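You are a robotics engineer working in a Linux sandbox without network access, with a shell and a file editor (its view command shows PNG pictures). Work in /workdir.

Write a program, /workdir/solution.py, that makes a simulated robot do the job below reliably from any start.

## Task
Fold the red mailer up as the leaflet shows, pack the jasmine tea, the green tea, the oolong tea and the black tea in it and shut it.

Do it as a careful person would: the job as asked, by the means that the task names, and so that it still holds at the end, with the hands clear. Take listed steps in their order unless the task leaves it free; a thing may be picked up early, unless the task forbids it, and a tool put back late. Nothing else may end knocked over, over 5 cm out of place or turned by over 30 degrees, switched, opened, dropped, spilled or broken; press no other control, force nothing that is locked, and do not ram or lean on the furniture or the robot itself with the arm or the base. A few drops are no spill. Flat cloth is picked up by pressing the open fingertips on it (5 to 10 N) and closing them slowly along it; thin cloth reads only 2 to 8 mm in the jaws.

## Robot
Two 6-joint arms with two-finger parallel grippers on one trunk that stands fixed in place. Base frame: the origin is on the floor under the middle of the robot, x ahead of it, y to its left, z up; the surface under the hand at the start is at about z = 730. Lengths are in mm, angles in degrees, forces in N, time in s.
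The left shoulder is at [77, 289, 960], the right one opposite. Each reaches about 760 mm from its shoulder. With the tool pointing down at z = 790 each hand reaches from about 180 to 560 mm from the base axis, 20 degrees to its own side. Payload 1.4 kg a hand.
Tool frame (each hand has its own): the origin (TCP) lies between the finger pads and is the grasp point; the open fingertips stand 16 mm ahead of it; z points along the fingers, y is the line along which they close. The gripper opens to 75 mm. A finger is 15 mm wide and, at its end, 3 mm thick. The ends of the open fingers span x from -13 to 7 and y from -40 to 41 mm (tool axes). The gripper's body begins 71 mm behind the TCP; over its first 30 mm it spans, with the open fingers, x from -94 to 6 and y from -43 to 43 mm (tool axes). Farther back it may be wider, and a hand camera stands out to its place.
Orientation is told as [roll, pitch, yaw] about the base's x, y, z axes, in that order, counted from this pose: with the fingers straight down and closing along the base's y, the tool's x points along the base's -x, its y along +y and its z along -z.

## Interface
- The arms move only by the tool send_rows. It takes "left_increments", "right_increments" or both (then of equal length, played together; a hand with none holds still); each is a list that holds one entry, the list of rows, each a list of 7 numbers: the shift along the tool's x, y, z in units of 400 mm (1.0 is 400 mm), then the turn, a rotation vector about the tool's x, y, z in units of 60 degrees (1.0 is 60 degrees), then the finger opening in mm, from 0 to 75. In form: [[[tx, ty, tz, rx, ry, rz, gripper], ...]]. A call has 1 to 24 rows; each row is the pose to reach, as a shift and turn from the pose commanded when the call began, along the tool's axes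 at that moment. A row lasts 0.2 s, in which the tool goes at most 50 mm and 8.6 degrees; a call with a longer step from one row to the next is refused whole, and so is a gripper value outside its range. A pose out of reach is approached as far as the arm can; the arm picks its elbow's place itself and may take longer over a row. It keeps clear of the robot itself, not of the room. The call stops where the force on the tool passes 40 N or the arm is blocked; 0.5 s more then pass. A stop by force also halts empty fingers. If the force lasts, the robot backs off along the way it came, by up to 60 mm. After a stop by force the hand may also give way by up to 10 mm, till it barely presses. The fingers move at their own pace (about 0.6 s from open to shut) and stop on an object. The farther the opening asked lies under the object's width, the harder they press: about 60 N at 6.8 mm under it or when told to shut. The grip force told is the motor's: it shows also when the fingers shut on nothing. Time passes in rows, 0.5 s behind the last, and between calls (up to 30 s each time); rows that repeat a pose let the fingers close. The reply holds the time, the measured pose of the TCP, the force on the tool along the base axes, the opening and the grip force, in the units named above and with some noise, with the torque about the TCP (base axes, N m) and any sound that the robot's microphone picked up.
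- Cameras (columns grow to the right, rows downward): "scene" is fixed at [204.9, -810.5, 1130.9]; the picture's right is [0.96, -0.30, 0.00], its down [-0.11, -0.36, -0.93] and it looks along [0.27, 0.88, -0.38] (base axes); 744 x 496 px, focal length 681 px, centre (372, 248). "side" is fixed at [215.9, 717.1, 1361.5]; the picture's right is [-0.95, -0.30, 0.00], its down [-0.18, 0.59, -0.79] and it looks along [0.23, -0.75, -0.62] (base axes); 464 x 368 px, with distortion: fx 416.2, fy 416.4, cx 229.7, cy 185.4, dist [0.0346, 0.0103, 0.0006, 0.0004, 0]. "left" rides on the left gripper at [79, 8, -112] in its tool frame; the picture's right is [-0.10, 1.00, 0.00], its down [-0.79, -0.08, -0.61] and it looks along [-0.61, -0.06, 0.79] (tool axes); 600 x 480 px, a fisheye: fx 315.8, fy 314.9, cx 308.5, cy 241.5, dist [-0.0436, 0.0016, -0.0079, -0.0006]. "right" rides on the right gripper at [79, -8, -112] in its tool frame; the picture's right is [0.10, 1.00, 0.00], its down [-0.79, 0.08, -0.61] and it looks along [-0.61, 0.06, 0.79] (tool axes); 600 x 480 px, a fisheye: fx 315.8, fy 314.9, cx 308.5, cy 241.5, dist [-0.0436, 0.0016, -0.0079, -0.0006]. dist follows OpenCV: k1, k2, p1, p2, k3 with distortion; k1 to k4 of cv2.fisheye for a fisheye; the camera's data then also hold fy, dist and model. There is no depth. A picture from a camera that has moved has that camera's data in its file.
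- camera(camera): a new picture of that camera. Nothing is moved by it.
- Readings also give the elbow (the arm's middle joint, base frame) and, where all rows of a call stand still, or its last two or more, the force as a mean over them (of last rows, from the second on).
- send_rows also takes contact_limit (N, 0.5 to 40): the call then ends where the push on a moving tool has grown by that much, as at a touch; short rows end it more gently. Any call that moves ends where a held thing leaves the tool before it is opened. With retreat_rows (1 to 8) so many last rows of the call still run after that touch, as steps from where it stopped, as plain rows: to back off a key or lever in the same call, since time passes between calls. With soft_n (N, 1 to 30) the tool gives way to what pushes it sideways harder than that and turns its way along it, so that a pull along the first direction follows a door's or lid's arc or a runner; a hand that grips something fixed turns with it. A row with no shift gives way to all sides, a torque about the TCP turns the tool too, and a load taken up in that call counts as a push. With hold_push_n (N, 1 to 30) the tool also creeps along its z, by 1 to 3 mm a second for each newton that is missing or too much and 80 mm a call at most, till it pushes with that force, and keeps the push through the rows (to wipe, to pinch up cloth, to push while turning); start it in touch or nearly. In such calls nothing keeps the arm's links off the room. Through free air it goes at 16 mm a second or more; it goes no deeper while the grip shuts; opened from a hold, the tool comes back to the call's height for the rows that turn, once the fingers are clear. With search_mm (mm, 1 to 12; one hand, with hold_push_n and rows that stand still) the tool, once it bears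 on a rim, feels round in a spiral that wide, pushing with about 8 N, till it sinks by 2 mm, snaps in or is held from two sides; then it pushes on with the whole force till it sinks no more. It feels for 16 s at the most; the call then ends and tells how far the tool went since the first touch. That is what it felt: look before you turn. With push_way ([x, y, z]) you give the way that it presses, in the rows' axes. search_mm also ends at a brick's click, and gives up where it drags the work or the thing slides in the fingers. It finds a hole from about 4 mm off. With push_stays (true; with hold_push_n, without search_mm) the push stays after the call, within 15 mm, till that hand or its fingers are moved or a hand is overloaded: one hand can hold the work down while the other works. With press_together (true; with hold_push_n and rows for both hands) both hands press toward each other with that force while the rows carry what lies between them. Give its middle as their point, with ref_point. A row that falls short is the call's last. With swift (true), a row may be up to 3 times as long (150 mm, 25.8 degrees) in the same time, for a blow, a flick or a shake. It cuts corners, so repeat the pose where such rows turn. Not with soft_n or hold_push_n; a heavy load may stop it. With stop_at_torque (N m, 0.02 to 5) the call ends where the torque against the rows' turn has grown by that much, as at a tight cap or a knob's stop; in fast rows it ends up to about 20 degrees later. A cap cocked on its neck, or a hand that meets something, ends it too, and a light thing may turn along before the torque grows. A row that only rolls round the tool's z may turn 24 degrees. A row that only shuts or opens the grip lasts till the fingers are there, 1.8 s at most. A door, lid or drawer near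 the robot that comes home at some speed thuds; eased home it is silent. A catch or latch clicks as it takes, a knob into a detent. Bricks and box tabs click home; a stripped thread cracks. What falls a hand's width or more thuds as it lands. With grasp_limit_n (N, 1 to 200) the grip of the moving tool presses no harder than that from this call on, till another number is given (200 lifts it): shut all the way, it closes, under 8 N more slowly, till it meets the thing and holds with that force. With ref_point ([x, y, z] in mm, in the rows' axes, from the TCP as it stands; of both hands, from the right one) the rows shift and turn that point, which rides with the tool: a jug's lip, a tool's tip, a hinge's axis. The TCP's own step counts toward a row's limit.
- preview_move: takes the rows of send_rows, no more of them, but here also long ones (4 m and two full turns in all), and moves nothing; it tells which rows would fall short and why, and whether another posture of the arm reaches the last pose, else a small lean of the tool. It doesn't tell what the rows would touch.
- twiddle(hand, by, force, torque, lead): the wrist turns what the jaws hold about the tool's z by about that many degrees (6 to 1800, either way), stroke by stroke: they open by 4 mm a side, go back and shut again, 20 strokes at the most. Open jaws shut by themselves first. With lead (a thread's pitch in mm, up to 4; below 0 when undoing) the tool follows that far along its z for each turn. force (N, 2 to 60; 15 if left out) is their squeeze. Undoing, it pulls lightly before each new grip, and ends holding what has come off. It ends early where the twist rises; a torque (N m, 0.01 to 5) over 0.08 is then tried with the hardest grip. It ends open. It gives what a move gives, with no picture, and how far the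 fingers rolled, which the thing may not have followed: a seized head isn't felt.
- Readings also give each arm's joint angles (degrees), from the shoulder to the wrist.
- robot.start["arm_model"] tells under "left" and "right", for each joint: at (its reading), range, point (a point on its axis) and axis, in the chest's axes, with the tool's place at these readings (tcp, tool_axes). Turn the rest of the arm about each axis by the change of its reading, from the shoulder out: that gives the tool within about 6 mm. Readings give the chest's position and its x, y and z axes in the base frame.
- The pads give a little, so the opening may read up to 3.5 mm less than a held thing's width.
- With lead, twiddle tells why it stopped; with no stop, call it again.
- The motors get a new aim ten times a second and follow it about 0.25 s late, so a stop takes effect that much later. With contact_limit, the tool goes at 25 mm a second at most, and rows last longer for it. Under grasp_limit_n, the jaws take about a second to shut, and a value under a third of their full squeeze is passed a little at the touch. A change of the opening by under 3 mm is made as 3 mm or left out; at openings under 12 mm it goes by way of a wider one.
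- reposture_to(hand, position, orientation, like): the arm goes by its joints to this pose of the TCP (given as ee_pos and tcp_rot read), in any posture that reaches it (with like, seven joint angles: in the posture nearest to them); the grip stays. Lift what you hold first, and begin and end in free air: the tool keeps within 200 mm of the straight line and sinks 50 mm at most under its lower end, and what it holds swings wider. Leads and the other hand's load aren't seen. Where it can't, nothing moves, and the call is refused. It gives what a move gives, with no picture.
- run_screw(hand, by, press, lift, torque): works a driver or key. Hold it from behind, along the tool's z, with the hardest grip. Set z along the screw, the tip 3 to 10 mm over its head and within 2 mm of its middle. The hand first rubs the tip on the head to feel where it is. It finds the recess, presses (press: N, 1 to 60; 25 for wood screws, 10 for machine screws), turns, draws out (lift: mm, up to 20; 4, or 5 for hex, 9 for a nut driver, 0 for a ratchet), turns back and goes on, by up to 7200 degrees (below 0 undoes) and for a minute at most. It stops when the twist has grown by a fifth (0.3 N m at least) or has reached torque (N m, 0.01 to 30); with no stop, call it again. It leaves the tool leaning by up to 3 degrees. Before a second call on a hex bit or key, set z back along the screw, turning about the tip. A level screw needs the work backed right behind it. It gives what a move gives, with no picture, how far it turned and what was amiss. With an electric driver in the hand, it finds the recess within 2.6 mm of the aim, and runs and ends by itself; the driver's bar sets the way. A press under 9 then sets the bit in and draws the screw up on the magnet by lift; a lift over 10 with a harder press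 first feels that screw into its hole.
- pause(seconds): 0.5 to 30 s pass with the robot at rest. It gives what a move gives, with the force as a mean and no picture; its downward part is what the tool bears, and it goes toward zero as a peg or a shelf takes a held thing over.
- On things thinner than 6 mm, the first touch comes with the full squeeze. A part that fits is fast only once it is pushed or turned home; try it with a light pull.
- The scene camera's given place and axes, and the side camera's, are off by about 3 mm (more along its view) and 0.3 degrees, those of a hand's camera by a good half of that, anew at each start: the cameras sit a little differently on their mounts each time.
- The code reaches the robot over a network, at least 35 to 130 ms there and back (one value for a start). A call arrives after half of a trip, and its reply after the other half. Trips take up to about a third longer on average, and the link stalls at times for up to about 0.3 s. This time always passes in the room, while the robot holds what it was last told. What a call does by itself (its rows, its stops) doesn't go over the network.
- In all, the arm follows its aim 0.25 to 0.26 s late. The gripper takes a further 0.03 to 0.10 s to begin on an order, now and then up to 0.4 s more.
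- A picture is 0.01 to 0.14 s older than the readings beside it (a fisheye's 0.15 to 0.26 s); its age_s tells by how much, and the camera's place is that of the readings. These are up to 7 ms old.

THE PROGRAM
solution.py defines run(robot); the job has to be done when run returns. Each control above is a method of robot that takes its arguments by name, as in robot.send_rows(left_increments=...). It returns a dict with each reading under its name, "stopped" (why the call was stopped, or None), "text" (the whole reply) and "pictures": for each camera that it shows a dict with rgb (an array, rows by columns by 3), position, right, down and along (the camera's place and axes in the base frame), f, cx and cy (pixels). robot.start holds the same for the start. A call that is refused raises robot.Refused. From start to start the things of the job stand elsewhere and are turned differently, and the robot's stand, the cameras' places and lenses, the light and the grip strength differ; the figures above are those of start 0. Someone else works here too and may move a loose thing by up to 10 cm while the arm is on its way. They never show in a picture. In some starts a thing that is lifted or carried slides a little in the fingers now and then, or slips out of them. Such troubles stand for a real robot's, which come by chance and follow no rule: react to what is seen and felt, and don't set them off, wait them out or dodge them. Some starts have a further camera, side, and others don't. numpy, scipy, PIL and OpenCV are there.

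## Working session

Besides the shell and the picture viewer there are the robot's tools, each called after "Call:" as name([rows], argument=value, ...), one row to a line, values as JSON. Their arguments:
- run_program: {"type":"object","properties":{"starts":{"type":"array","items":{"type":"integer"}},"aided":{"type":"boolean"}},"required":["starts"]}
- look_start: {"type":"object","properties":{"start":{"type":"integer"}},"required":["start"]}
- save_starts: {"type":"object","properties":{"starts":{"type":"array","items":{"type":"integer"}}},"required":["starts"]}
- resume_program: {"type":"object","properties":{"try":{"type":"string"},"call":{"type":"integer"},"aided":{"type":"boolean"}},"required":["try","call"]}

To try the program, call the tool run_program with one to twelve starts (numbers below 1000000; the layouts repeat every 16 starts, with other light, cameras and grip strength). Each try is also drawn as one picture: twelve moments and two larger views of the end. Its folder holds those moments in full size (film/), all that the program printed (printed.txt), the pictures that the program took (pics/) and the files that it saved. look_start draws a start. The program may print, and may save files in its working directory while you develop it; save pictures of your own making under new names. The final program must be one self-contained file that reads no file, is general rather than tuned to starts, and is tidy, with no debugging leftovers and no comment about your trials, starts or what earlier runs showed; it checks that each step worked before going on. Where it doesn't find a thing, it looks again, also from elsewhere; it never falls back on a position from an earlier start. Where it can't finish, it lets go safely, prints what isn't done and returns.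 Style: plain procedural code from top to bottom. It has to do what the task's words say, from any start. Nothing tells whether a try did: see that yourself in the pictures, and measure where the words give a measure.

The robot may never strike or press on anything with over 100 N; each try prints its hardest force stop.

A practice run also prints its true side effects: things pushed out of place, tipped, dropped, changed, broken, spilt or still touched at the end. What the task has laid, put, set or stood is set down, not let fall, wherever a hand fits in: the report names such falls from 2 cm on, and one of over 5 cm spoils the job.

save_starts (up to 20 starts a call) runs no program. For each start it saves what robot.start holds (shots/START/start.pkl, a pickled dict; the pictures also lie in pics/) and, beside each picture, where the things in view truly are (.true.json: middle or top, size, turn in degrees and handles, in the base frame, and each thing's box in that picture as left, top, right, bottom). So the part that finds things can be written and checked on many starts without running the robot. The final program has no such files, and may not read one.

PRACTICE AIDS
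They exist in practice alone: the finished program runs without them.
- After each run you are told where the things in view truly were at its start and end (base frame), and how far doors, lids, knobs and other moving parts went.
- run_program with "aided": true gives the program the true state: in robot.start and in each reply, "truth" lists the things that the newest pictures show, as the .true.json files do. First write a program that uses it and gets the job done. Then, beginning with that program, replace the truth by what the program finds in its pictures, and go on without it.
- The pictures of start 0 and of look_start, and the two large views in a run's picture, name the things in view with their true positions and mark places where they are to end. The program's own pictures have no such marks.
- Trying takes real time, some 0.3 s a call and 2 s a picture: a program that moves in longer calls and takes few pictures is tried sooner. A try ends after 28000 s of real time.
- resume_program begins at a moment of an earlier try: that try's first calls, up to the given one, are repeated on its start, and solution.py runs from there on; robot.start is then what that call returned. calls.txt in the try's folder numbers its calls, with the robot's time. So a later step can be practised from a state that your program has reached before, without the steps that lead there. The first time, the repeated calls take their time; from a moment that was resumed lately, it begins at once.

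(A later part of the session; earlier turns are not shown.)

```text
609 TROUBLE the jasmine tea is not where it was [('pack', 1813), ('move_tea', 1360), ('see_tea', 1345)]
The mailer is folded, packed and shut.

start 31: the program ran to its end; ended at 1075 s after 729 calls; force stops 1, the hardest at 40 N; side effects: none; picture: runs/117_start31/film.png
truly, at the start (base frame, mm): red mailer middle [349.0, -144.0, 731.0], turned -117.0 degrees; jasmine tea middle [367.0, 148.0, 740.0], turned 84.0 degrees; red mailer inside top [353.0, -146.0, 732.0], turned -117.0 degrees; green tea middle [434.0, -366.0, 740.0], turned -111.0 degrees; oolong tea middle [268.0, 123.0, 740.0], turned -10.0 degrees; black tea middle [623.0, -372.0, 740.0], turned 25.0 degrees; red mailer right outer wall middle [295.0, -253.0, 731.0], turned to -0.0 degrees (shut 90.0, open 0.0); red mailer right wall top middle [280.0, -282.0, 731.0], turned to 0.0 degrees (shut 90.0, open 0.0); red mailer right inner wall middle [266.0, -310.0, 731.0], turned to 0.0 degrees (shut 90.0, open 0.0); red mailer left front ear middle [325.0, -5.0, 731.0], turned to -0.0 degrees (shut 90.0, open 0.0); red mailer right back ear middle [373.0, -284.0, 731.0], turned to 0.0 degrees (shut 90.0, open 0.0); red mailer right front ear middle [223.0, -209.0, 731.0], turned to -0.0 degrees (shut 90.0, open 0.0); red mailer left inner wall middle [432.0, 21.0, 731.0], turned to 0.0 degrees (shut 90.0, open 0.0); red mailer left wall top middle [418.0, -7.0, 731.0], turned to 0.0 degrees (shut 90.0, open 0.0); red mailer left outer wall middle [403.0, -36.0, 731.0], turned to -0.0 degrees (shut 90.0, open 0.0); red mailer back wall middle [426.0, -183.0, 731.0], turned to -0.0 degrees (shut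 90.0, open 0.0)
truly, at the end (base frame, mm): red mailer left wall top middle [409.0, 98.0, 790.0], turned to 88.3 degrees (shut 90.0, open 0.0); red mailer right wall top middle [389.0, -80.0, 790.0], turned to 87.5 degrees (shut 90.0, open 0.0); red mailer left outer wall middle [410.0, 101.0, 761.0], turned to 89.5 degrees (shut 90.0, open 0.0); red mailer left lid wing middle [408.0, 89.0, 766.0], turned to 94.7 degrees (shut 90.0, open 0.0); red mailer left inner wall middle [409.0, 95.0, 761.0], turned to 91.0 degrees (shut 90.0, open 0.0); red mailer right outer wall middle [389.0, -82.0, 761.0], turned to 89.5 degrees (shut 90.0, open 0.0); red mailer right lid wing middle [389.0, -73.0, 766.0], turned to 89.2 degrees (shut 90.0, open 0.0); red mailer right inner wall middle [389.0, -76.0, 761.0], turned to 91.8 degrees (shut 90.0, open 0.0); red mailer lid middle [399.0, 9.0, 788.0], turned to 91.0 degrees (shut 90.0, open 0.0); red mailer front wall middle [343.0, 16.0, 760.0], turned to 89.1 degrees (shut 90.0, open 0.0); red mailer tuck flap middle [345.0, 15.0, 759.0], turned to 88.7 degrees (shut 90.0, open 0.0); red mailer back wall middle [454.0, 3.0, 761.0], turned to 91.3 degrees (shut 90.0, open 0.0)
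truly, parts that move: red mailer right outer wall turns from 90 (shut) to 0 (open) degrees: -0 at the start, -0.5 to 90.4 on the way, 89.5 at the end; red mailer right wall top turns from 90 (shut) to 0 (open) degrees: 0 at the start, -2 to 90.9 on the way, 87.5 at the end; red mailer right inner wall turns from 90 (shut) to 0 (open) degrees: 0 at the start, 0 to 132.2 on the way, 91.8 at the end; red mailer left front ear turns from 90 (shut) to 0 (open) degrees: -0 at the start, -68.3 to 163.9 on the way, 89.5 at the end; red mailer right back ear turns from 90 (shut) to 0 (open) degrees: 0 at the start, -5.6 to 172 on the way, 89.5 at the end; red mailer right front ear turns from 90 (shut) to 0 (open) degrees: -0 at the start, -68.3 to 165.4 on the way, 89.5 at the end; red mailer left inner wall turns from 90 (shut) to 0 (open) degrees: 0 at the start, 0 to 135.1 on the way, 91 at the end; red mailer left wall top turns from 90 (shut) to 0 (open) degrees: 0 at the start, -1.4 to 90.8 on the way, 88.3 at the end
The mailer is folded, packed and shut.

start 32: the program ran to its end; ended at 1086 s after 747 calls; force stops 1, the hardest at 40 N; side effects: none; picture: runs/117_start32/film.png
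truly, at the start (base frame, mm): red mailer middle [413.0, -2.0, 731.0], turned -88.0 degrees; jasmine tea middle [325.0, 313.0, 740.0], turned -120.0 degrees; red mailer inside top [417.0, -2.0, 732.0], turned -88.0 degrees; green tea middle [300.0, -216.0, 740.0], turned 145.0 degrees; oolong tea middle [523.0, 220.0, 740.0], turned 164.0 degrees; black tea middle [454.0, -304.0, 740.0], turned 18.0 degrees; red mailer left wall top middle [407.0, 151.0, 731.0], turned to 0.0 degrees (shut 90.0, open 0.0); red mailer left outer wall middle [408.0, 119.0, 731.0], turned to -0.0 degrees (shut 90.0, open 0.0); red mailer left inner wall middle [406.0, 183.0, 731.0], turned to 0.0 degrees (shut 90.0, open 0.0); red mailer left front ear middle [325.0, 109.0, 731.0], turned to -0.0 degrees (shut 90.0, open 0.0); red mailer left back ear middle [493.0, 115.0, 731.0], turned to 0.0 degrees (shut 90.0, open 0.0); red mailer front wall middle [328.0, -5.0, 731.0], turned to 0.0 degrees (shut 90.0, open 0.0); red mailer back wall middle [499.0, 1.0, 731.0], turned to -0.0 degrees (shut 90.0, open 0.0); red mailer right front ear middle [333.0, -119.0, 731.0], turned to -0.0 degrees (shut 90.0, open 0.0); red mailer left lid wing middle [580.0, 108.0, 731.0], turned to 0.0 degrees (shut 90.0, open 0.0); red mailer right wall top middle [419.0, -155.0, 731.0], turned to 0.0 degrees (shut 90.0, open 0.0)
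truly, at the end (base frame, mm): red mailer right wall top middle [383.0, -82.0, 790.0], turned to 81.3 degrees (shut 90.0, open 0.0); red mailer left wall top middle [406.0, 95.0, 790.0], turned to 87.7 degrees (shut 90.0, open 0.0); red mailer right outer wall middle [382.0, -85.0, 761.0], turned to 89.6 degrees (shut 90.0, open 0.0); red mailer right lid wing middle [383.0, -75.0, 766.0], turned to 89.3 degrees (shut 90.0, open 0.0); red mailer left outer wall middle [406.0, 98.0, 761.0], turned to 89.5 degrees (shut 90.0, open 0.0); red mailer right inner wall middle [383.0, -79.0, 762.0], turned to 97.9 degrees (shut 90.0, open 0.0); red mailer left lid wing middle [404.0, 87.0, 766.0], turned to 94.0 degrees (shut 90.0, open 0.0); red mailer left inner wall middle [405.0, 92.0, 761.0], turned to 91.6 degrees (shut 90.0, open 0.0); red mailer lid middle [394.0, 6.0, 788.0], turned to 91.0 degrees (shut 90.0, open 0.0); red mailer front wall middle [338.0, 14.0, 760.0], turned to 89.1 degrees (shut 90.0, open 0.0); red mailer tuck flap middle [341.0, 14.0, 759.0], turned to 88.7 degrees (shut 90.0, open 0.0)
truly, parts that move: red mailer left wall top turns from 90 (shut) to 0 (open) degrees: 0 at the start, -1.7 to 90.3 on the way, 87.7 at the end; red mailer left outer wall turns from 90 (shut) to 0 (open) degrees: -0 at the start, -2 to 90.5 on the way, 89.5 at the end; red mailer left inner wall turns from 90 (shut) to 0 (open) degrees: 0 at the start, 0 to 137.6 on the way, 91.6 at the end; red mailer left front ear turns from 90 (shut) to 0 (open) degrees: -0 at the start, -73.2 to 163.8 on the way, 89.5 at the end; red mailer left back ear turns from 90 (shut) to 0 (open) degrees: 0 at the start, -1.1 to 157 on the way, 89.5 at the end; red mailer front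 wall turns from 90 (shut) to 0 (open) degrees: 0 at the start, 0 to 164.8 on the way, 89.1 at the end; red mailer back wall turns from 90 (shut) to 0 (open) degrees: -0 at the start, -0.5 to 91.3 on the way, 91.3 at the end; red mailer right front ear turns from 90 (shut) to 0 (open) degrees: -0 at the start, -73.2 to 161.6 on the way, 89.5 at the end
The mailer is folded, packed and shut.

start 33: the program ran to its end; ended at 1165 s after 804 calls; force stops 1, the hardest at 43 N; side effects: present right inner is still touched; present left side is still touched; present left inner is still touched; present flap is still touched; picture: runs/117_start33/film.png
truly, at the start (base frame, mm): red mailer middle [333.0, -17.0, 731.0], turned -107.0 degrees; jasmine tea middle [250.0, 349.0, 740.0], turned -163.0 degrees; red mailer inside top [337.0, -19.0, 732.0], turned -107.0 degrees; green tea middle [354.0, -274.0, 740.0], turned 140.0 degrees; oolong tea middle [361.0, 295.0, 740.0], turned -147.0 degrees; black tea middle [464.0, -277.0, 740.0], turned -173.0 degrees; red mailer left front ear middle [286.0, 116.0, 731.0], turned to -0.0 degrees (shut 90.0, open 0.0); red mailer left wall top middle [378.0, 130.0, 731.0], turned to 0.0 degrees (shut 90.0, open 0.0); red mailer left inner wall middle [387.0, 160.0, 731.0], turned to 0.0 degrees (shut 90.0, open 0.0); red mailer left outer wall middle [369.0, 99.0, 731.0], turned to -0.0 degrees (shut 90.0, open 0.0); red mailer right outer wall middle [298.0, -134.0, 731.0], turned to -0.0 degrees (shut 90.0, open 0.0); red mailer right wall top middle [289.0, -164.0, 731.0], turned to 0.0 degrees (shut 90.0, open 0.0); red mailer right inner wall middle [280.0, -195.0, 731.0], turned to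 0.0 degrees (shut 90.0, open 0.0); red mailer right back ear middle [381.0, -151.0, 731.0], turned to 0.0 degrees (shut 90.0, open 0.0); red mailer right front ear middle [220.0, -102.0, 731.0], turned to -0.0 degrees (shut 90.0, open 0.0); red mailer front wall middle [252.0, 7.0, 731.0], turned to 0.0 degrees (shut 90.0, open 0.0)
truly, at the end (base frame, mm): red mailer middle [417.0, -20.0, 731.0], turned -72.0 degrees; jasmine tea middle [250.0, 349.0, 740.0], turned -163.0 degrees; red mailer inside top [421.0, -19.0, 733.0], turned -72.0 degrees; green tea middle [357.0, -285.0, 740.0], turned 91.0 degrees; oolong tea middle [366.0, 343.0, 740.0], turned -81.0 degrees; black tea middle [464.0, -277.0, 740.0], turned -173.0 degrees; red mailer left wall top middle [389.0, 65.0, 790.0], turned to 93.8 degrees (shut 90.0, open 0.0); red mailer left outer wall middle [388.0, 68.0, 761.0], turned to 89.6 degrees (shut 90.0, open 0.0); red mailer left inner wall middle [390.0, 62.0, 761.0], turned to 86.6 degrees (shut 90.0, open 0.0); red mailer right inner wall middle [458.0, -144.0, 792.0], turned to 84.7 degrees (shut 90.0, open 0.0); red mailer left front ear middle [360.0, 55.0, 758.0], turned to 89.5 degrees (shut 90.0, open 0.0); red mailer right wall top middle [462.0, -156.0, 766.0], turned to 1.5 degrees (shut 90.0, open 0.0); red mailer right front ear middle [416.0, -115.0, 759.0], turned to 87.4 degrees (shut 90.0, open 0.0); red mailer right outer wall middle [454.0, -130.0, 748.0], turned to 34.0 degrees (shut 90.0, open 0.0); red mailer right back ear middle [475.0, -94.0, 759.0], turned to 92.0 degrees (shut 90.0, open 0.0); red mailer right lid wing middle [497.0, -103.0, 846.0], turned to 0.1 degrees (shut 90.0, open 0.0)
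truly, parts that move: red mailer left front ear turns from 90 (shut) to 0 (open) degrees: -0 at the start, -71.5 to 164.9 on the way, 89.5 at the end; red mailer left wall top turns from 90 (shut) to 0 (open) degrees: 0 at the start, -1.4 to 95.7 on the way, 93.8 at the end; red mailer left inner wall turns from 90 (shut) to 0 (open) degrees: 0 at the start, 0 to 136.1 on the way, 86.6 at the end; red mailer left outer wall turns from 90 (shut) to 0 (open) degrees: -0 at the start, -2 to 90.5 on the way, 89.6 at the end; red mailer right outer wall turns from 90 (shut) to 0 (open) degrees: -0 at the start, -5.2 to 51.1 on the way, 34 at the end; red mailer right wall top turns from 90 (shut) to 0 (open) degrees: 0 at the start, -1.1 to 11.4 on the way, 1.5 at the end; red mailer right inner wall turns from 90 (shut) to 0 (open) degrees: 0 at the start, 0 to 143.1 on the way, 84.7 at the end; red mailer right back ear turns from 90 (shut) to 0 (open) degrees: 0 at the start, -2.1 to 171.8 on the way, 92 at the end
461 TROUBLE the crease of the right outer stands at only 22 degrees [('right_wall', 1765), ('roll_side', 1662), ('require', 1040)]
512 TROUBLE the crease of the right outer stands at only 24 degrees [('right_wall', 1765), ('roll_side', 1662), ('require', 1040)]
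761 TROUBLE the right wall has not clicked home [('right_wall', 1768), ('latch', 1719)]
Stopped because the hands would meet. Not done: roll in the right wall, pack the jasmine tea, pack the green tea, pack the oolong tea, pack the black tea, fold the flaps of the lid, fold the last wing, shut the lid.

start 34: the program ran to its end; ended at 1048 s after 713 calls; force stops 0; side effects: none; picture: runs/117_start34/film.png
truly, at the start (base frame, mm): red mailer middle [425.0, -145.0, 731.0], turned -68.0 degrees; jasmine tea middle [581.0, 240.0, 740.0], turned -18.0 degrees; red mailer inside top [429.0, -144.0, 732.0], turned -68.0 degrees; green tea middle [445.0, -438.0, 740.0], turned 117.0 degrees; oolong tea middle [480.0, 175.0, 740.0], turned -55.0 degrees; black tea middle [657.0, -346.0, 740.0], turned 92.0 degrees; red mailer right front ear middle [391.0, -283.0, 731.0], turned to -0.0 degrees (shut 90.0, open 0.0); red mailer right outer wall middle [471.0, -258.0, 731.0], turned to -0.0 degrees (shut 90.0, open 0.0); red mailer right wall top middle [484.0, -287.0, 731.0], turned to 0.0 degrees (shut 90.0, open 0.0); red mailer right inner wall middle [496.0, -317.0, 731.0], turned to 0.0 degrees (shut 90.0, open 0.0); red mailer front wall middle [346.0, -178.0, 731.0], turned to 0.0 degrees (shut 90.0, open 0.0); red mailer right back ear middle [546.0, -219.0, 731.0], turned to 0.0 degrees (shut 90.0, open 0.0); red mailer back wall middle [504.0, -113.0, 731.0], turned to -0.0 degrees (shut 90.0, open 0.0); red mailer left front ear middle [304.0, -72.0, 731.0], turned to -0.0 degrees (shut 90.0, open 0.0); red mailer right lid wing middle [623.0, -177.0, 731.0], turned to 0.0 degrees (shut 90.0, open 0.0); red mailer left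 outer wall middle [379.0, -33.0, 731.0], turned to -0.0 degrees (shut 90.0, open 0.0)
truly, at the end (base frame, mm): red mailer right wall top middle [389.0, -84.0, 790.0], turned to 86.6 degrees (shut 90.0, open 0.0); red mailer left wall top middle [409.0, 94.0, 790.0], turned to 88.4 degrees (shut 90.0, open 0.0); red mailer right outer wall middle [389.0, -87.0, 761.0], turned to 89.5 degrees (shut 90.0, open 0.0); red mailer left outer wall middle [410.0, 97.0, 761.0], turned to 89.5 degrees (shut 90.0, open 0.0); red mailer right lid wing middle [389.0, -77.0, 766.0], turned to 89.0 degrees (shut 90.0, open 0.0); red mailer left lid wing middle [408.0, 86.0, 766.0], turned to 93.3 degrees (shut 90.0, open 0.0); red mailer left inner wall middle [409.0, 91.0, 761.0], turned to 90.9 degrees (shut 90.0, open 0.0); red mailer right inner wall middle [389.0, -80.0, 761.0], turned to 92.6 degrees (shut 90.0, open 0.0); red mailer lid middle [399.0, 5.0, 788.0], turned to 91.0 degrees (shut 90.0, open 0.0); red mailer front wall middle [343.0, 12.0, 760.0], turned to 89.1 degrees (shut 90.0, open 0.0); red mailer tuck flap middle [345.0, 11.0, 759.0], turned to 88.7 degrees (shut 90.0, open 0.0)
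truly, parts that move: red mailer right front ear turns from 90 (shut) to 0 (open) degrees: -0 at the start, -58.9 to 163 on the way, 89.5 at the end; red mailer right outer wall turns from 90 (shut) to 0 (open) degrees: -0 at the start, -3.6 to 90.5 on the way, 89.5 at the end; red mailer right wall top turns from 90 (shut) to 0 (open) degrees: 0 at the start, -2 to 90.8 on the way, 86.6 at the end; red mailer right inner wall turns from 90 (shut) to 0 (open) degrees: 0 at the start, 0 to 136.6 on the way, 92.6 at the end; red mailer front wall turns from 90 (shut) to 0 (open) degrees: 0 at the start, 0 to 162.3 on the way, 89.1 at the end; red mailer right back ear turns from 90 (shut) to 0 (open) degrees: 0 at the start, -7.4 to 170.8 on the way, 89.5 at the end; red mailer back wall turns from 90 (shut) to 0 (open) degrees: -0 at the start, -0.3 to 91.3 on the way, 91.3 at the end; red mailer left front ear turns from 90 (shut) to 0 (open) degrees: -0 at the start, -58.9 to 167.5 on the way, 89.5 at the end
The mailer is folded, packed and shut.

start 35: the program ran to its end; ended at 1252 s after 868 calls; force stops 0; side effects: none; picture: runs/117_start35/film.png
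truly, at the start (base frame, mm): red mailer middle [396.0, 21.0, 731.0], turned -90.0 degrees; jasmine tea middle [573.0, 353.0, 740.0], turned -98.0 degrees; red mailer inside top [400.0, 21.0, 732.0], turned -90.0 degrees; green tea middle [296.0, -237.0, 740.0], turned -1.0 degrees; oolong tea middle [545.0, 238.0, 740.0], turned -115.0 degrees; black tea middle [443.0, -276.0, 740.0], turned -45.0 degrees; red mailer right inner wall middle [397.0, -164.0, 731.0], turned to 0.0 degrees (shut 90.0, open 0.0); red mailer right wall top middle [397.0, -133.0, 731.0], turned to 0.0 degrees (shut 90.0, open 0.0); red mailer left inner wall middle [396.0, 206.0, 731.0], turned to 0.0 degrees (shut 90.0, open 0.0); red mailer right outer wall middle [397.0, -101.0, 731.0], turned to -0.0 degrees (shut 90.0, open 0.0); red mailer left wall top middle [396.0, 174.0, 731.0], turned to 0.0 degrees (shut 90.0, open 0.0); red mailer right front ear middle [313.0, -93.0, 731.0], turned to -0.0 degrees (shut 90.0, open 0.0); red mailer left front ear middle [312.0, 135.0, 731.0], turned to -0.0 degrees (shut 90.0, open 0.0); red mailer left outer wall middle [396.0, 142.0, 731.0], turned to -0.0 degrees (shut 90.0, open 0.0); red mailer right back ear middle [481.0, -93.0, 731.0], turned to 0.0 degrees (shut 90.0, open 0.0); red mailer left back ear middle [480.0, 135.0, 731.0], turned to 0.0 degrees (shut 90.0, open 0.0)
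truly, at the end (base frame, mm): red mailer middle [394.0, -25.0, 731.0], turned -70.0 degrees; jasmine tea middle [573.0, 353.0, 740.0], turned -98.0 degrees; red mailer inside top [398.0, -23.0, 732.0], turned -70.0 degrees; green tea middle [296.0, -237.0, 740.0], turned -1.0 degrees; oolong tea middle [598.0, 254.0, 740.0], turned -96.0 degrees; black tea middle [443.0, -276.0, 740.0], turned -45.0 degrees; red mailer left lid wing middle [402.0, 89.0, 845.0], turned to 8.4 degrees (shut 90.0, open 0.0); red mailer right lid wing middle [477.0, -105.0, 846.0], turned to 1.0 degrees (shut 90.0, open 0.0); red mailer tuck flap middle [433.0, -10.0, 925.0], turned to 0.1 degrees (shut 90.0, open 0.0); red mailer right inner wall middle [446.0, -166.0, 782.0], turned to 72.6 degrees (shut 90.0, open 0.0); red mailer left wall top middle [363.0, 59.0, 790.0], turned to 91.8 degrees (shut 90.0, open 0.0); red mailer right front ear middle [396.0, -120.0, 758.0], turned to 88.8 degrees (shut 90.0, open 0.0); red mailer right wall top middle [446.0, -165.0, 752.0], turned to 1.0 degrees (shut 90.0, open 0.0); red mailer lid middle [441.0, -7.0, 844.0], turned to 5.8 degrees (shut 90.0, open 0.0); red mailer right outer wall middle [436.0, -137.0, 741.0], turned to 19.7 degrees (shut 90.0, open 0.0); red mailer left outer wall middle [362.0, 62.0, 761.0], turned to 89.5 degrees (shut 90.0, open 0.0)
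truly, parts that move: red mailer right inner wall turns from 90 (shut) to 0 (open) degrees: 0 at the start, 0 to 139 on the way, 72.6 at the end; red mailer right wall top turns from 90 (shut) to 0 (open) degrees: 0 at the start, -1 to 12.5 on the way, 1 at the end; red mailer left inner wall turns from 90 (shut) to 0 (open) degrees: 0 at the start, 0 to 130.9 on the way, 87.5 at the end; red mailer right outer wall turns from 90 (shut) to 0 (open) degrees: -0 at the start, -5.6 to 52.2 on the way, 19.7 at the end; red mailer left wall top turns from 90 (shut) to 0 (open) degrees: 0 at the start, -1.5 to 93.3 on the way, 91.8 at the end; red mailer right front ear turns from 90 (shut) to 0 (open) degrees: -0 at the start, -59.6 to 165.3 on the way, 88.8 at the end; red mailer left front ear turns from 90 (shut) to 0 (open) degrees: -0 at the start, -59.6 to 167.9 on the way, 89.5 at the end; red mailer left outer wall turns from 90 (shut) to 0 (open) degrees: -0 at the start, -1.3 to 90.4 on the way, 89.5 at the end
194 TROUBLE the left hand has lost the left wing [('raise_back', 1584), ('regrip', 1223)]
511 TROUBLE the crease of the right outer stands at only 21 degrees [('right_wall', 1765), ('roll_side', 1662), ('require', 1040)]
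562 TROUBLE the crease of the right outer stands at only 24 degrees [('right_wall', 1765), ('roll_side', 1662), ('require', 1040)]
614 TROUBLE the crease of the right outer stands at only 24 degrees [('right_wall', 1765), ('roll_side', 1662), ('require', 1040)]
Stopped because the right wall has not clicked home. Not done: roll in the right wall, pack the jasmine tea, pack the green tea, pack the oolong tea, pack the black tea, fold the flaps of the lid, fold the last wing, shut the lid.

start 36: the program ran to its end; ended at 1137 s after 752 calls; force stops 0; side effects: none; picture: runs/117_start36/film.png
truly, at the start (base frame, mm): red mailer middle [296.0, -53.0, 731.0], turned -99.0 degrees; jasmine tea middle [511.0, 282.0, 740.0], turned -83.0 degrees; red mailer inside top [300.0, -54.0, 732.0], turned -99.0 degrees; green tea middle [366.0, -350.0, 740.0], turned 116.0 degrees; oolong tea middle [469.0, 139.0, 740.0], turned -40.0 degrees; black tea middle [499.0, -331.0, 740.0], turned 33.0 degrees; red mailer left outer wall middle [315.0, 67.0, 731.0], turned to -0.0 degrees (shut 90.0, open 0.0); red mailer left wall top middle [320.0, 99.0, 731.0], turned to 0.0 degrees (shut 90.0, open 0.0); red mailer left inner wall middle [325.0, 130.0, 731.0], turned to 0.0 degrees (shut 90.0, open 0.0); red mailer left back ear middle [397.0, 46.0, 731.0], turned to 0.0 degrees (shut 90.0, open 0.0); red mailer left front ear middle [231.0, 72.0, 731.0], turned to -0.0 degrees (shut 90.0, open 0.0); red mailer right back ear middle [362.0, -179.0, 731.0], turned to 0.0 degrees (shut 90.0, open 0.0); red mailer right wall top middle [273.0, -205.0, 731.0], turned to 0.0 degrees (shut 90.0, open 0.0); red mailer right inner wall middle [268.0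, -236.0, 731.0], turned to 0.0 degrees (shut 90.0, open 0.0); red mailer right outer wall middle [277.0, -173.0, 731.0], turned to -0.0 degrees (shut 90.0, open 0.0); red mailer back wall middle [381.0, -66.0, 731.0], turned to -0.0 degrees (shut 90.0, open 0.0)
truly, at the end (base frame, mm): red mailer left wall top middle [399.0, 94.0, 790.0], turned to 88.5 degrees (shut 90.0, open 0.0); red mailer right wall top middle [370.0, -82.0, 790.0], turned to 82.3 degrees (shut 90.0, open 0.0); red mailer left outer wall middle [399.0, 97.0, 761.0], turned to 89.5 degrees (shut 90.0, open 0.0); red mailer left lid wing middle [397.0, 86.0, 766.0], turned to 94.1 degrees (shut 90.0, open 0.0); red mailer right outer wall middle [370.0, -85.0, 761.0], turned to 89.6 degrees (shut 90.0, open 0.0); red mailer right lid wing middle [371.0, -75.0, 766.0], turned to 90.2 degrees (shut 90.0, open 0.0); red mailer left inner wall middle [398.0, 91.0, 761.0], turned to 90.8 degrees (shut 90.0, open 0.0); red mailer right inner wall middle [371.0, -79.0, 762.0], turned to 96.9 degrees (shut 90.0, open 0.0); red mailer lid middle [385.0, 6.0, 788.0], turned to 90.9 degrees (shut 90.0, open 0.0); red mailer front wall middle [329.0, 15.0, 760.0], turned to 89.2 degrees (shut 90.0, open 0.0); red mailer tuck flap middle [332.0, 15.0, 759.0], turned to 90.7 degrees (shut 90.0, open 0.0); red mailer back wall middle [439.0, -3.0, 761.0], turned to 91.3 degrees (shut 90.0, open 0.0)
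truly, parts that move: red mailer left outer wall turns from 90 (shut) to 0 (open) degrees: -0 at the start, -3.6 to 90.5 on the way, 89.5 at the end; red mailer left wall top turns from 90 (shut) to 0 (open) degrees: 0 at the start, -1.7 to 91.2 on the way, 88.5 at the end; red mailer left inner wall turns from 90 (shut) to 0 (open) degrees: 0 at the start, 0 to 139 on the way, 90.8 at the end; red mailer left back ear turns from 90 (shut) to 0 (open) degrees: 0 at the start, -1.1 to 160.3 on the way, 89.5 at the end; red mailer left front ear turns from 90 (shut) to 0 (open) degrees: -0 at the start, -74.8 to 167.3 on the way, 89.5 at the end; red mailer right back ear turns from 90 (shut) to 0 (open) degrees: 0 at the start, -7.3 to 171.7 on the way, 89.5 at the end; red mailer right wall top turns from 90 (shut) to 0 (open) degrees: 0 at the start, -2.3 to 87.3 on the way, 82.3 at the end; red mailer right inner wall turns from 90 (shut) to 0 (open) degrees: 0 at the start, 0 to 136.8 on the way, 96.9 at the end
723 TROUBLE the crease of the lid stands at only 68 degrees [('shut', 1897), ('require', 1040)]
The mailer is folded, packed and shut.

start 37: the program ran to its end; ended at 761 s after 523 calls; force stops 0; side effects: none; picture: runs/117_start37/film.png
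truly, at the start (base frame, mm): red mailer middle [415.0, 71.0, 731.0], turned -120.0 degrees; jasmine tea middle [356.0, 379.0, 740.0], turned 64.0 degrees; red mailer inside top [418.0, 69.0, 732.0], turned -120.0 degrees; green tea middle [425.0, -173.0, 740.0], turned 81.0 degrees; oolong tea middle [625.0, 275.0, 740.0], turned 138.0 degrees; black tea middle [582.0, -200.0, 740.0], turned -122.0 degrees; red mailer front wall middle [341.0, 114.0, 731.0], turned to 0.0 degrees (shut 90.0, open 0.0); red mailer left front ear middle [399.0, 212.0, 731.0], turned to -0.0 degrees (shut 90.0, open 0.0); red mailer right front ear middle [285.0, 14.0, 731.0], turned to -0.0 degrees (shut 90.0, open 0.0); red mailer left outer wall middle [476.0, 177.0, 731.0], turned to -0.0 degrees (shut 90.0, open 0.0); red mailer left wall top middle [492.0, 204.0, 731.0], turned to 0.0 degrees (shut 90.0, open 0.0); red mailer right outer wall middle [354.0, -34.0, 731.0], turned to -0.0 degrees (shut 90.0, open 0.0); red mailer left inner wall middle [507.0, 232.0, 731.0], turned to 0.0 degrees (shut 90.0, open 0.0); red mailer right wall top middle [338.0, -62.0, 731.0], turned to 0.0 degrees (shut 90.0, open 0.0); red mailer back wall middle [489.0, 29.0, 731.0], turned to -0.0 degrees (shut 90.0, open 0.0); red mailer left back ear middle [545.0, 128.0, 731.0], turned to 0.0 degrees (shut 90.0, open 0.0)
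truly, at the end (base frame, mm): red mailer middle [408.0, -21.0, 731.0], turned -74.0 degrees; jasmine tea middle [356.0, 379.0, 740.0], turned 64.0 degrees; red mailer inside top [411.0, -20.0, 733.0], turned -74.0 degrees; green tea middle [450.0, 357.0, 740.0], turned 98.0 degrees; oolong tea middle [625.0, 275.0, 740.0], turned 138.0 degrees; black tea middle [613.0, -196.0, 740.0], turned -90.0 degrees; red mailer left inner wall middle [359.0, 144.0, 756.0], turned to 56.5 degrees (shut 90.0, open 0.0); red mailer right front ear middle [371.0, -146.0, 759.0], turned to -33.5 degrees (shut 90.0, open 0.0); red mailer left lid wing middle [502.0, 112.0, 821.0], turned to 28.2 degrees (shut 90.0, open 0.0); red mailer right inner wall middle [456.0, -186.0, 756.0], turned to 58.4 degrees (shut 90.0, open 0.0); red mailer left front ear middle [324.0, 74.0, 759.0], turned to 5.0 degrees (shut 90.0, open 0.0); red mailer left wall top middle [365.0, 127.0, 731.0], turned to 1.2 degrees (shut 90.0, open 0.0); red mailer left back ear middle [439.0, 82.0, 768.0], turned to 89.2 degrees (shut 90.0, open 0.0); red mailer left outer wall middle [373.0, 96.0, 731.0], turned to 0.0 degrees (shut 90.0, open 0.0); red mailer right wall top middle [450.0, -168.0, 731.0], turned to -0.8 degrees (shut 90.0, open 0.0); red mailer right outer wall middle [442.0, -137.0, 731.0], turned to 0.1 degrees (shut 90.0, open 0.0)
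truly, parts that move: red mailer front wall turns from 90 (shut) to 0 (open) degrees: 0 at the start, 0 to 161.3 on the way, 90.1 at the end; red mailer left front ear turns from 90 (shut) to 0 (open) degrees: -0 at the start, -55.7 to 37.8 on the way, 5 at the end; red mailer right front ear turns from 90 (shut) to 0 (open) degrees: -0 at the start, -55.7 to 2.7 on the way, -33.5 at the end; red mailer left outer wall turns from 90 (shut) to 0 (open) degrees: -0 at the start, -11.2 to 3.6 on the way, 0 at the end; red mailer left wall top turns from 90 (shut) to 0 (open) degrees: 0 at the start, -0.4 to 12.6 on the way, 1.2 at the end; red mailer right outer wall turns from 90 (shut) to 0 (open) degrees: -0 at the start, -2.1 to 3 on the way, 0.1 at the end; red mailer left inner wall turns from 90 (shut) to 0 (open) degrees: 0 at the start, 0 to 121.3 on the way, 56.5 at the end; red mailer right wall top turns from 90 (shut) to 0 (open) degrees: 0 at the start, -1 to 13.8 on the way, -0.8 at the end
199 TROUBLE the left hand has lost the left wing [('raise_back', 1584), ('regrip', 1223)]
244 TROUBLE the left hand has lost the left wing [('raise_back', 1584), ('regrip', 1223)]
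290 TROUBLE the left hand has lost the left wing [('raise_back', 1584), ('regrip', 1223)]
445 TROUBLE the move ended early: out of reach [('right_ears', 1733), ('hold', 1464), ('take', 1184), ('go', 511), ('follow', 501), ('play', 491), ('send'
470 TROUBLE the move ended early: out of reach [('right_ears', 1733), ('hold', 1464), ('take', 1184), ('go', 511), ('follow', 501), ('play', 491), ('send'
493 TROUBLE the move ended early: out of reach [('right_ears', 1733), ('hold', 1464), ('take', 1184), ('go', 511), ('follow', 501), ('play', 491), ('send'
Stopped because the move ended early: out of reach. Not done: fold the right ears, roll in the left wall, roll in the right wall, pack the jasmine tea, pack the green tea, pack the oolong tea, pack the black tea, fold the flaps of the lid, fold the last wing, shut the lid.

start 38: the program ran to its end; ended at 1025 s after 700 calls; force stops 0; side effects: none; picture: runs/117_start38/film.png
truly, at the start (base frame, mm): red mailer middle [377.0, -31.0, 731.0], turned -88.0 degrees; jasmine tea middle [469.0, 258.0, 740.0], turned -90.0 degrees; red mailer inside top [381.0, -31.0, 732.0], turned -88.0 degrees; green tea middle [577.0, -320.0, 740.0], turned -141.0 degrees; oolong tea middle [625.0, 261.0, 740.0], turned 128.0 degrees; black tea middle [279.0, -320.0, 740.0], turned -158.0 degrees; red mailer right front ear middle [296.0, -148.0, 731.0], turned to -0.0 degrees (shut 90.0, open 0.0); red mailer left front ear middle [289.0, 80.0, 731.0], turned to -0.0 degrees (shut 90.0, open 0.0); red mailer right outer wall middle [381.0, -153.0, 731.0], turned to -0.0 degrees (shut 90.0, open 0.0); red mailer right wall top middle [382.0, -185.0, 731.0], turned to 0.0 degrees (shut 90.0, open 0.0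); red mailer front wall middle [291.0, -34.0, 731.0], turned to 0.0 degrees (shut 90.0, open 0.0); red mailer left outer wall middle [373.0, 90.0, 731.0], turned to -0.0 degrees (shut 90.0, open 0.0); red mailer right inner wall middle [383.0, -216.0, 731.0], turned to 0.0 degrees (shut 90.0, open 0.0); red mailer left wall top middle [371.0, 122.0, 731.0], turned to 0.0 degrees (shut 90.0, open 0.0); red mailer left inner wall middle [370.0, 154.0, 731.0], turned to 0.0 degrees (shut 90.0, open 0.0); red mailer right back ear middle [464.0, -142.0, 731.0], turned to 0.0 degrees (shut 90.0, open 0.0)
truly, at the end (base frame, mm): red mailer right wall top middle [380.0, -86.0, 790.0], turned to 87.1 degrees (shut 90.0, open 0.0); red mailer left wall top middle [405.0, 92.0, 790.0], turned to 87.8 degrees (shut 90.0, open 0.0); red mailer right outer wall middle [380.0, -88.0, 761.0], turned to 89.5 degrees (shut 90.0, open 0.0); red mailer right lid wing middle [381.0, -78.0, 766.0], turned to 90.5 degrees (shut 90.0, open 0.0); red mailer right inner wall middle [381.0, -82.0, 761.0], turned to 92.2 degrees (shut 90.0, open 0.0); red mailer left outer wall middle [406.0, 94.0, 761.0], turned to 89.5 degrees (shut 90.0, open 0.0); red mailer left lid wing middle [404.0, 83.0, 766.0], turned to 94.1 degrees (shut 90.0, open 0.0); red mailer left inner wall middle [405.0, 88.0, 761.0], turned to 91.5 degrees (shut 90.0, open 0.0); red mailer lid middle [393.0, 3.0, 788.0], turned to 91.0 degrees (shut 90.0, open 0.0); red mailer front wall middle [336.0, 11.0, 760.0], turned to 89.1 degrees (shut 90.0, open 0.0); red mailer tuck flap middle [339.0, 11.0, 759.0], turned to 88.6 degrees (shut 90.0, open 0.0)
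truly, parts that move: red mailer right front ear turns from 90 (shut) to 0 (open) degrees: -0 at the start, -69.4 to 163.9 on the way, 89.5 at the end; red mailer left front ear turns from 90 (shut) to 0 (open) degrees: -0 at the start, -69.4 to 164.6 on the way, 89.5 at the end; red mailer right outer wall turns from 90 (shut) to 0 (open) degrees: -0 at the start, -3 to 90.5 on the way, 89.5 at the end; red mailer right wall top turns from 90 (shut) to 0 (open) degrees: 0 at the start, -2.3 to 91.1 on the way, 87.1 at the end; red mailer front wall turns from 90 (shut) to 0 (open) degrees: 0 at the start, 0 to 165.3 on the way, 89.1 at the end; red mailer left outer wall turns from 90 (shut) to 0 (open) degrees: -0 at the start, -1.9 to 90.5 on the way, 89.5 at the end; red mailer right inner wall turns from 90 (shut) to 0 (open) degrees: 0 at the start, 0 to 137.3 on the way, 92.2 at the end; red mailer left wall top turns from 90 (shut) to 0 (open) degrees: 0 at the start, -1.6 to 91.3 on the way, 87.8 at the end
The mailer is folded, packed and shut.

start 39: the program ran to its end; ended at 1168 s after 756 calls; force stops 0; side effects: none; picture: runs/117_start39/film.png
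truly, at the start (base frame, mm): red mailer middle [512.0, 68.0, 731.0], turned 35.0 degrees; jasmine tea middle [379.0, 385.0, 740.0], turned -9.0 degrees; red mailer inside top [510.0, 71.0, 732.0], turned 35.0 degrees; green tea middle [518.0, -226.0, 740.0], turned -66.0 degrees; oolong tea middle [485.0, 439.0, 740.0], turned 48.0 degrees; black tea middle [648.0, -211.0, 740.0], turned 121.0 degrees; red mailer left lid wing middle [329.0, 148.0, 731.0], turned to 0.0 degrees (shut 90.0, open 0.0); red mailer tuck flap middle [368.0, 272.0, 731.0], turned to -0.0 degrees (shut 90.0, open 0.0); red mailer lid middle [414.0, 207.0, 731.0], turned to -0.0 degrees (shut 90.0, open 0.0); red mailer left back ear middle [371.0, 71.0, 731.0], turned to 0.0 degrees (shut 90.0, open 0.0); red mailer back wall middle [463.0, 138.0, 731.0], turned to -0.0 degrees (shut 90.0, open 0.0); red mailer left outer wall middle [413.0, -2.0, 731.0], turned to -0.0 degrees (shut 90.0, open 0.0); red mailer left wall top middle [387.0, -21.0, 731.0], turned to -0.0 degrees (shut 90.0, open 0.0); red mailer right lid wing middle [499.0, 267.0, 731.0], turned to 0.0 degrees (shut 90.0, open 0.0); red mailer left inner wall middle [361.0, -39.0, 731.0], turned to 0.0 degrees (shut 90.0, open 0.0); red mailer right back ear middle [557.0, 202.0, 731.0], turned to 0.0 degrees (shut 90.0, open 0.0)
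truly, at the end (base frame, mm): red mailer left wall top middle [410.0, 94.0, 790.0], turned to 84.1 degrees (shut 90.0, open 0.0); red mailer right wall top middle [383.0, -83.0, 790.0], turned to 86.2 degrees (shut 90.0, open 0.0); red mailer left outer wall middle [411.0, 96.0, 761.0], turned to 89.6 degrees (shut 90.0, open 0.0); red mailer left lid wing middle [408.0, 85.0, 766.0], turned to 94.6 degrees (shut 90.0, open 0.0); red mailer left inner wall middle [410.0, 90.0, 762.0], turned to 95.1 degrees (shut 90.0, open 0.0); red mailer right outer wall middle [382.0, -86.0, 761.0], turned to 89.5 degrees (shut 90.0, open 0.0); red mailer right lid wing middle [384.0, -76.0, 766.0], turned to 90.9 degrees (shut 90.0, open 0.0); red mailer right inner wall middle [383.0, -80.0, 761.0], turned to 93.0 degrees (shut 90.0, open 0.0); red mailer lid middle [397.0, 5.0, 788.0], turned to 91.0 degrees (shut 90.0, open 0.0); red mailer front wall middle [340.0, 14.0, 760.0], turned to 89.1 degrees (shut 90.0, open 0.0); red mailer tuck flap middle [343.0, 13.0, 759.0], turned to 88.7 degrees (shut 90.0, open 0.0)
truly, parts that move: red mailer left lid wing turns from 90 (shut) to 0 (open) degrees: 0 at the start, -2.7 to 172 on the way, 94.6 at the end; red mailer tuck flap turns from 90 (shut) to 0 (open) degrees: -0 at the start, -0.6 to 155.6 on the way, 88.7 at the end; red mailer lid turns from 90 (shut) to 0 (open) degrees: -0 at the start, -5.6 to 91 on the way, 91 at the end; red mailer left back ear turns from 90 (shut) to 0 (open) degrees: 0 at the start, -1.1 to 159.8 on the way, 89.5 at the end; red mailer back wall turns from 90 (shut) to 0 (open) degrees: -0 at the start, -0.5 to 91.3 on the way, 91.3 at the end; red mailer left outer wall turns from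 90 (shut) to 0 (open) degrees: -0 at the start, -2.2 to 90.5 on the way, 89.6 at the end; red mailer left wall top turns from 90 (shut) to 0 (open) degrees: -0 at the start, -1.4 to 88 on the way, 84.1 at the end; red mailer right lid wing turns from 90 (shut) to 0 (open) degrees: 0 at the start, -0.9 to 169.1 on the way, 90.9 at the end
The mailer is folded, packed and shut.
```

```bash
cd /workdir; awk '/## right_wall/,0' runs/117_start33/log.txt | cut -c1-220 | head -60
```

```text
## right_wall call 412 t 609.8 real 884
  sv 416 off [-7. -1.] -0.3 moved 1 0 q 0.86 1s 
took l [-0.7 89.1 34.7] g 7.5 41.0 F [-0.5, -0.1, 0.0]  T 417 26 -13  lfe=90 lt=90 li=91 lo=90 ri=58 rbe=62 rfe=89 lbe=90
swung l [-0.9 92.5 33.1] g 7.5 40.2 F [-3.3, 5.1, 2.4]  T 413 -21 14  lfe=90 lt=90 li=91 lo=90 front=91 back=91 lbe=90 lw=14 lid=5
  sv 430 off [-9.  1.] -0.3 moved 3 0 q 0.95 1s back 89/91 rbe 62/62?
over r [ 49.6 -54.4  43.7] g 0.0 44.4 F [3.6, 0.9, -3.3]  T 413 -21 14  lfe=90 lt=90 li=91 lo=90 rbe=172 rfe=89 back=91 lw=14
  sv 443 off [-7.  4.] -0.3 moved 3 0 q 0.83 1s back 88/91? rbe 86/93
  sv 447 off [-9.  1.] -0.1 moved 3 0 q 0.94 1s 
took r [ -12.3 -170.3   24.7] g 1.8 35.4 F [-1.5, 0.4, 0.2]  T 413 -21 14  lfe=90 lt=90 li=91 lo=90 ri=58 rfe=89 front=91 lw=14
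swung r [ -12.1 -156.6   55.5] g 1.8 34.9 F [0.7, -1.2, -5.4]  T 414 -22 14  lfe=90 lt=90 li=91 lo=90 ro=24 ri=51 rbe=93 rfe=89 lw=14
swung r [ -11.9 -131.3   79.4] g 1.8 35.7 F [-1.2, -2.6, -4.7]  T 414 -22 14  lfe=90 lt=90 li=91 lo=90 ro=51 ri=38 rfe=89 lw=14
swung r [ -15.  -115.3  102.9] g 2.1 36.9 F [-2.4, -14.7, 5.6]  T 412 -20 14 9 lfe=90 lt=93 li=88 lo=90 ro=43 ri=58 rbe=93 rfe=89
swung r [ -14.9 -134.2   73.4] g 1.8 35.8 F [6.3, 4.1, -1.9]  T 412 -19 14 1 lfe=90 lt=93 li=88 lo=90 ro=41 ri=53 rfe=89 lw=14
  sv 461 off [-9.  2.] -0.3 moved 4 0 q 0.83 1s front 90/91 back 88/91 ro 22/22 ri 63/63
TROUBLE the crease of the right outer stands at only 22 degrees [('right_wall', 1765), ('roll_side', 1662), ('require', 1040)] T 412 -19 14  lfe=90 lt=93 li=88 lo=90 ro=22 rt=1 ri=63 rbe=93 front=91 back=91 lw=14
  sv 481 off [-8.  1.] -0.4 moved 2 1 q 0.92 3s front 92/91 back 89/90? lid 7/5 tuck 1/0 lw 15/14 rfe 88/89 rbe 92/93 ro 22/22 ri 64/63 rw 1/1
  sv 485 off [-6.  4.] -0.3 moved 3 0 q 0.94 1s 
took l [-0.9 88.8 34. ] g 7.5 40.1 F [-1.2, 1.4, 0.1]  T 414 -15 12  lfe=90 lt=91 li=90 lo=90 rfe=89 front=91 back=90 lw=14 lid=6
  sv 494 off [-9.  0.] 0.0 moved 2 1 q 0.94 1s back 89/90 rbe 92/93?
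  sv 498 off [-9.  1.] 0.1 moved 1 0 q 0.90 1s 
took r [ -10.6 -154.    54.2] g 1.8 34.9 F [-3.7, -0.8, 0.2]  T 414 -15 12  lfe=90 lt=91 li=90 lo=90 ro=21 ri=63 rbe=92 rfe=89 lw=14
swung r [  -9.9 -157.9   58.8] g 1.8 35.1 F [2.3, 1.7, -0.9]  T 414 -15 13  lfe=90 lt=91 li=90 lo=90 ro=24 ri=51 rbe=92 rfe=89 lw=14
swung r [ -10.2 -132.2   83. ] g 1.8 35.2 F [-1.7, -2.1, -3.9]  T 414 -15 13 1 lfe=90 lt=91 li=90 lo=90 ro=49 ri=40 rfe=89 lw=14
swung r [ -11.7 -113.6  101. ] g 2.1 36.5 F [-1.6, -14.5, 3.4]  T 413 -10 12 8 lfe=90 lt=94 li=87 lo=90 ro=41 ri=60 rbe=92 rfe=89
swung r [ -12.6 -132.5   75.5] g 1.8 35.2 F [4.8, 4.7, -1.3]  T 412 -9 12 1 lfe=90 lt=94 li=87 lo=90 ro=38 ri=56 rfe=89 lw=14
  sv 512 off [-8.  2.] -0.3 moved 8 1 q 0.83 1s front 92/91 back 89/90 ro 24/23 ri 60/60
TROUBLE the crease of the right outer stands at only 24 degrees [('right_wall', 1765), ('roll_side', 1662), ('require', 1040)] T 412 -8 13  lfe=90 lt=94 li=87 lo=90 ro=23 ri=60 front=91 back=90 lw=14
  sv 532 off [-8.  1.] -0.1 moved 1 1 q 0.91 2s front 92/91 back 89/90? lid 7/6 tuck 1/0 lw 15/14 rfe 88/89 rbe 92/92 ro 23/23 ri 61/60 rw 1/1
  sv 536 off [-6.  4.] -0.1 moved 4 0 q 0.94 1s 
took l [ 1.1 88.7 35.6] g 7.3 39.5 F [-1.8, 0.1, 1.1]  T 416 -4 12  lfe=90 lt=92 li=88 lo=90 rfe=89 front=91 back=90 lw=14 lid=6
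swung l [ 1.7 92.2 34.8] g 7.3 40.0 F [-3.0, 5.9, 3.2]  T 416 -20 14  lfe=90 lt=92 li=88 lo=90 rfe=89 front=91 back=90 lw=14 lid=6
  sv 546 off [-9. -1.] -0.7 moved 3 0 q 0.96 1s back 89/90 rbe 92/92?
  sv 550 off [-9.  1.] -0.7 moved 1 0 q 0.87 1s 
took r [  -9.7 -154.6   56.4] g 1.8 36.3 F [1.1, -0.6, -0.2]  T 416 -20 15  lfe=90 lt=92 li=89 lo=90 ro=22 rt=1 ri=60 rbe=92 rfe=89 lw=14
swung r [ -11.1 -156.2   59.7] g 1.8 35.6 F [-4.1, -1.1, 0.8]  T 416 -21 14  lfe=90 lt=92 li=89 lo=90 ro=27 ri=48 rfe=89 lw=14
swung r [ -10.4 -132.1   82.1] g 1.8 35.9 F [0.8, -0.8, -4.4]  T 416 -21 15  lfe=90 lt=92 li=89 lo=90 ro=50 ri=40 rfe=89 lw=14
swung r [ -13.2 -116.   103.1] g 1.8 36.9 F [-2.8, -12.4, 2.4]  T 414 -20 14 8 lfe=90 lt=96 li=85 lo=90 ro=41 ri=61 rbe=92 rfe=89
swung r [ -13.8 -135.7   74.6] g 1.8 36.4 F [5.2, 3.5, -0.2]  T 414 -20 14  lfe=90 lt=96 li=85 lo=90 ro=40 ri=54 rfe=89 lw=14
  sv 564 off [-9.  2.] 0.2 moved 3 0 q 0.84 1s front 92/91 back 89/90 ro 24/24 ri 62/61
(160, 59) r [  33.  -160.6   58. ] g 47.3 0.0 F [4.0, -1.7, -4.3]  T 415 -19 14  lfe=90 lt=96 li=85 lo=90 ro=29 rt=2 ri=73 rbe=92 rfe=89 lw=14
(130, 68) r [  33.7 -132.3   68.4] g 47.3 0.0 F [4.2, -1.0, -4.9]  T 415 -19 14  lfe=90 lt=96 li=85 lo=90 ro=30 rt=4 ri=92 rbe=92 rfe=89 lw=14
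(103, 68) r [  39.7 -105.8   72.8] g 50.2 0.0 F [3.6, -1.1, -3.5]  T 415 -19 14  lfe=90 lt=96 li=85 lo=90 ro=24 rt=7 ri=117 rbe=92 rfe=89 lw=14
(74, 62) r [ 39.3 -75.7  67. ] g 50.2 0.1 F [1.8, -1.0, -1.6]  T 415 -19 14  lfe=90 lt=95 li=85 lo=90 ro=27 rt=9 ri=134 rbe=92 rfe=91 lw=14
(73, 50) r [ 37.7 -71.7  53.7] g 47.3 0.1 F [-0.9, -1.9, -4.3]  T 415 -19 14  lfe=90 lt=95 li=85 lo=90 ro=25 rt=8 ri=143 rbe=93 rfe=90 lw=14
(74, 42) r [ 35.7 -73.1  42.9] g 39.0 0.0 F [0.4, -1.0, -4.2]  T 415 -19 14  lfe=90 lt=95 li=85 lo=90 ro=17 rt=7 ri=143 rbe=94 rfe=89 back=90
(76.5, 36) r [ 34.7 -73.8  36.5] g 32.2 0.0 F [-4.1, -3.4, 2.8]  T 415 -19 14  lfe=90 lt=95 li=85 lo=90 ro=18 rt=3 ri=111 rbe=94 rfe=89 back=90
(84.5, 31) r [ 30.2 -85.1  27.5] g 15.1 0.0 F [-3.8, -3.1, 3.1]  T 415 -19 14  lfe=90 lt=95 li=85 lo=90 ro=18 rt=1 ri=78 rbe=93 rfe=89 lw=14
  off 581 right [-0.5  4.1  2.5 14.2 -3.7  3.1] [-2.7, -3.1, 6.3] ['hold_push_n', 'push_way']
  ! 581 stopped in row 24 (right hand): the arm was blocked (hand on something outside); the commanded pose is now the measured one
bore r [-47.4 -86.5  55.8] g 24.2 0.3 F [-2.7, -3.1, 6.3]  T 416 -19 14  li=85 lo=90 ro=18 rt=1 ri=78 rbe=92 rfe=87 front=91 back=90 lid=6
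flat r [-46.9 -87.1  58.3] g 6.5 0.1 F [-0.7, -1.5, -1.4]  T 416 -19 14  li=85 lo=90 ro=18 rt=1 ri=78 rbe=92 rfe=90 front=91 back=90 lid=6
flat r [-47.1 -87.1  58. ] g 7.0 0.1 F [-0.7, -0.6, -2.0]  T 416 -19 14  li=85 lo=90 ro=18 rt=1 ri=78 rbe=92 rfe=88 front=91 back=90 lid=6
flat r [-47.1 -87.1  58. ] g 7.8 0.1 F [-0.1, -0.4, -1.7]  T 416 -19 14  li=85 lo=90 ro=18 rt=1 ri=78 rbe=92 rfe=88 front=91 back=90 lid=6
flat r [-47.6 -87.3  57.3] g 7.5 0.2 F [0.2, 0.8, -0.3]  T 416 -19 14  li=85 lo=90 ro=18 rt=1 ri=78 rbe=92 rfe=88 front=91 back=90 lid=6
flat r [-47.7 -87.4  57.2] g 7.0 0.0 F [0.5, 0.1, -0.7]  T 416 -19 14  li=85 lo=90 ro=18 rt=1 ri=78 rbe=92 rfe=88 front=91 back=90 lid=6
flat r [-47.7 -87.4  57.2] g 8.3 0.2 F [1.4, 1.6, 0.8]  T 416 -19 14  li=85 lo=90 ro=18 rt=1 ri=78 rbe=92 rfe=88 front=91 back=90 lid=6
flat r [-47.7 -87.4  57.2] g 6.5 0.0 F [-0.1, 0.6, -0.1]  T 416 -19 14  li=85 lo=90 ro=18 rt=1 ri=78 rbe=92 rfe=88 front=91 back=90 lid=6
flat r [-47.7 -87.5  57.4] g 6.8 0.0 F [0.1, -0.3, -2.0]  T 416 -19 14  li=85 lo=90 ro=18 rt=1 ri=78 rbe=92 rfe=89 front=91 back=90 lid=6
flat r [-47.6 -87.5  57.4] g 7.5 0.2 F [-0.4, 0.0, -0.6]  T 416 -19 14  li=85 lo=90 ro=18 rt=1 ri=78 rbe=92 rfe=89 front=91 back=90 lid=6
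  off 612 right [ 0.4  4.5  2.1 12.9 -1.9  0.7] [-1.8, -0.7, 6.3] ['hold_push_n', 'push_way']
```

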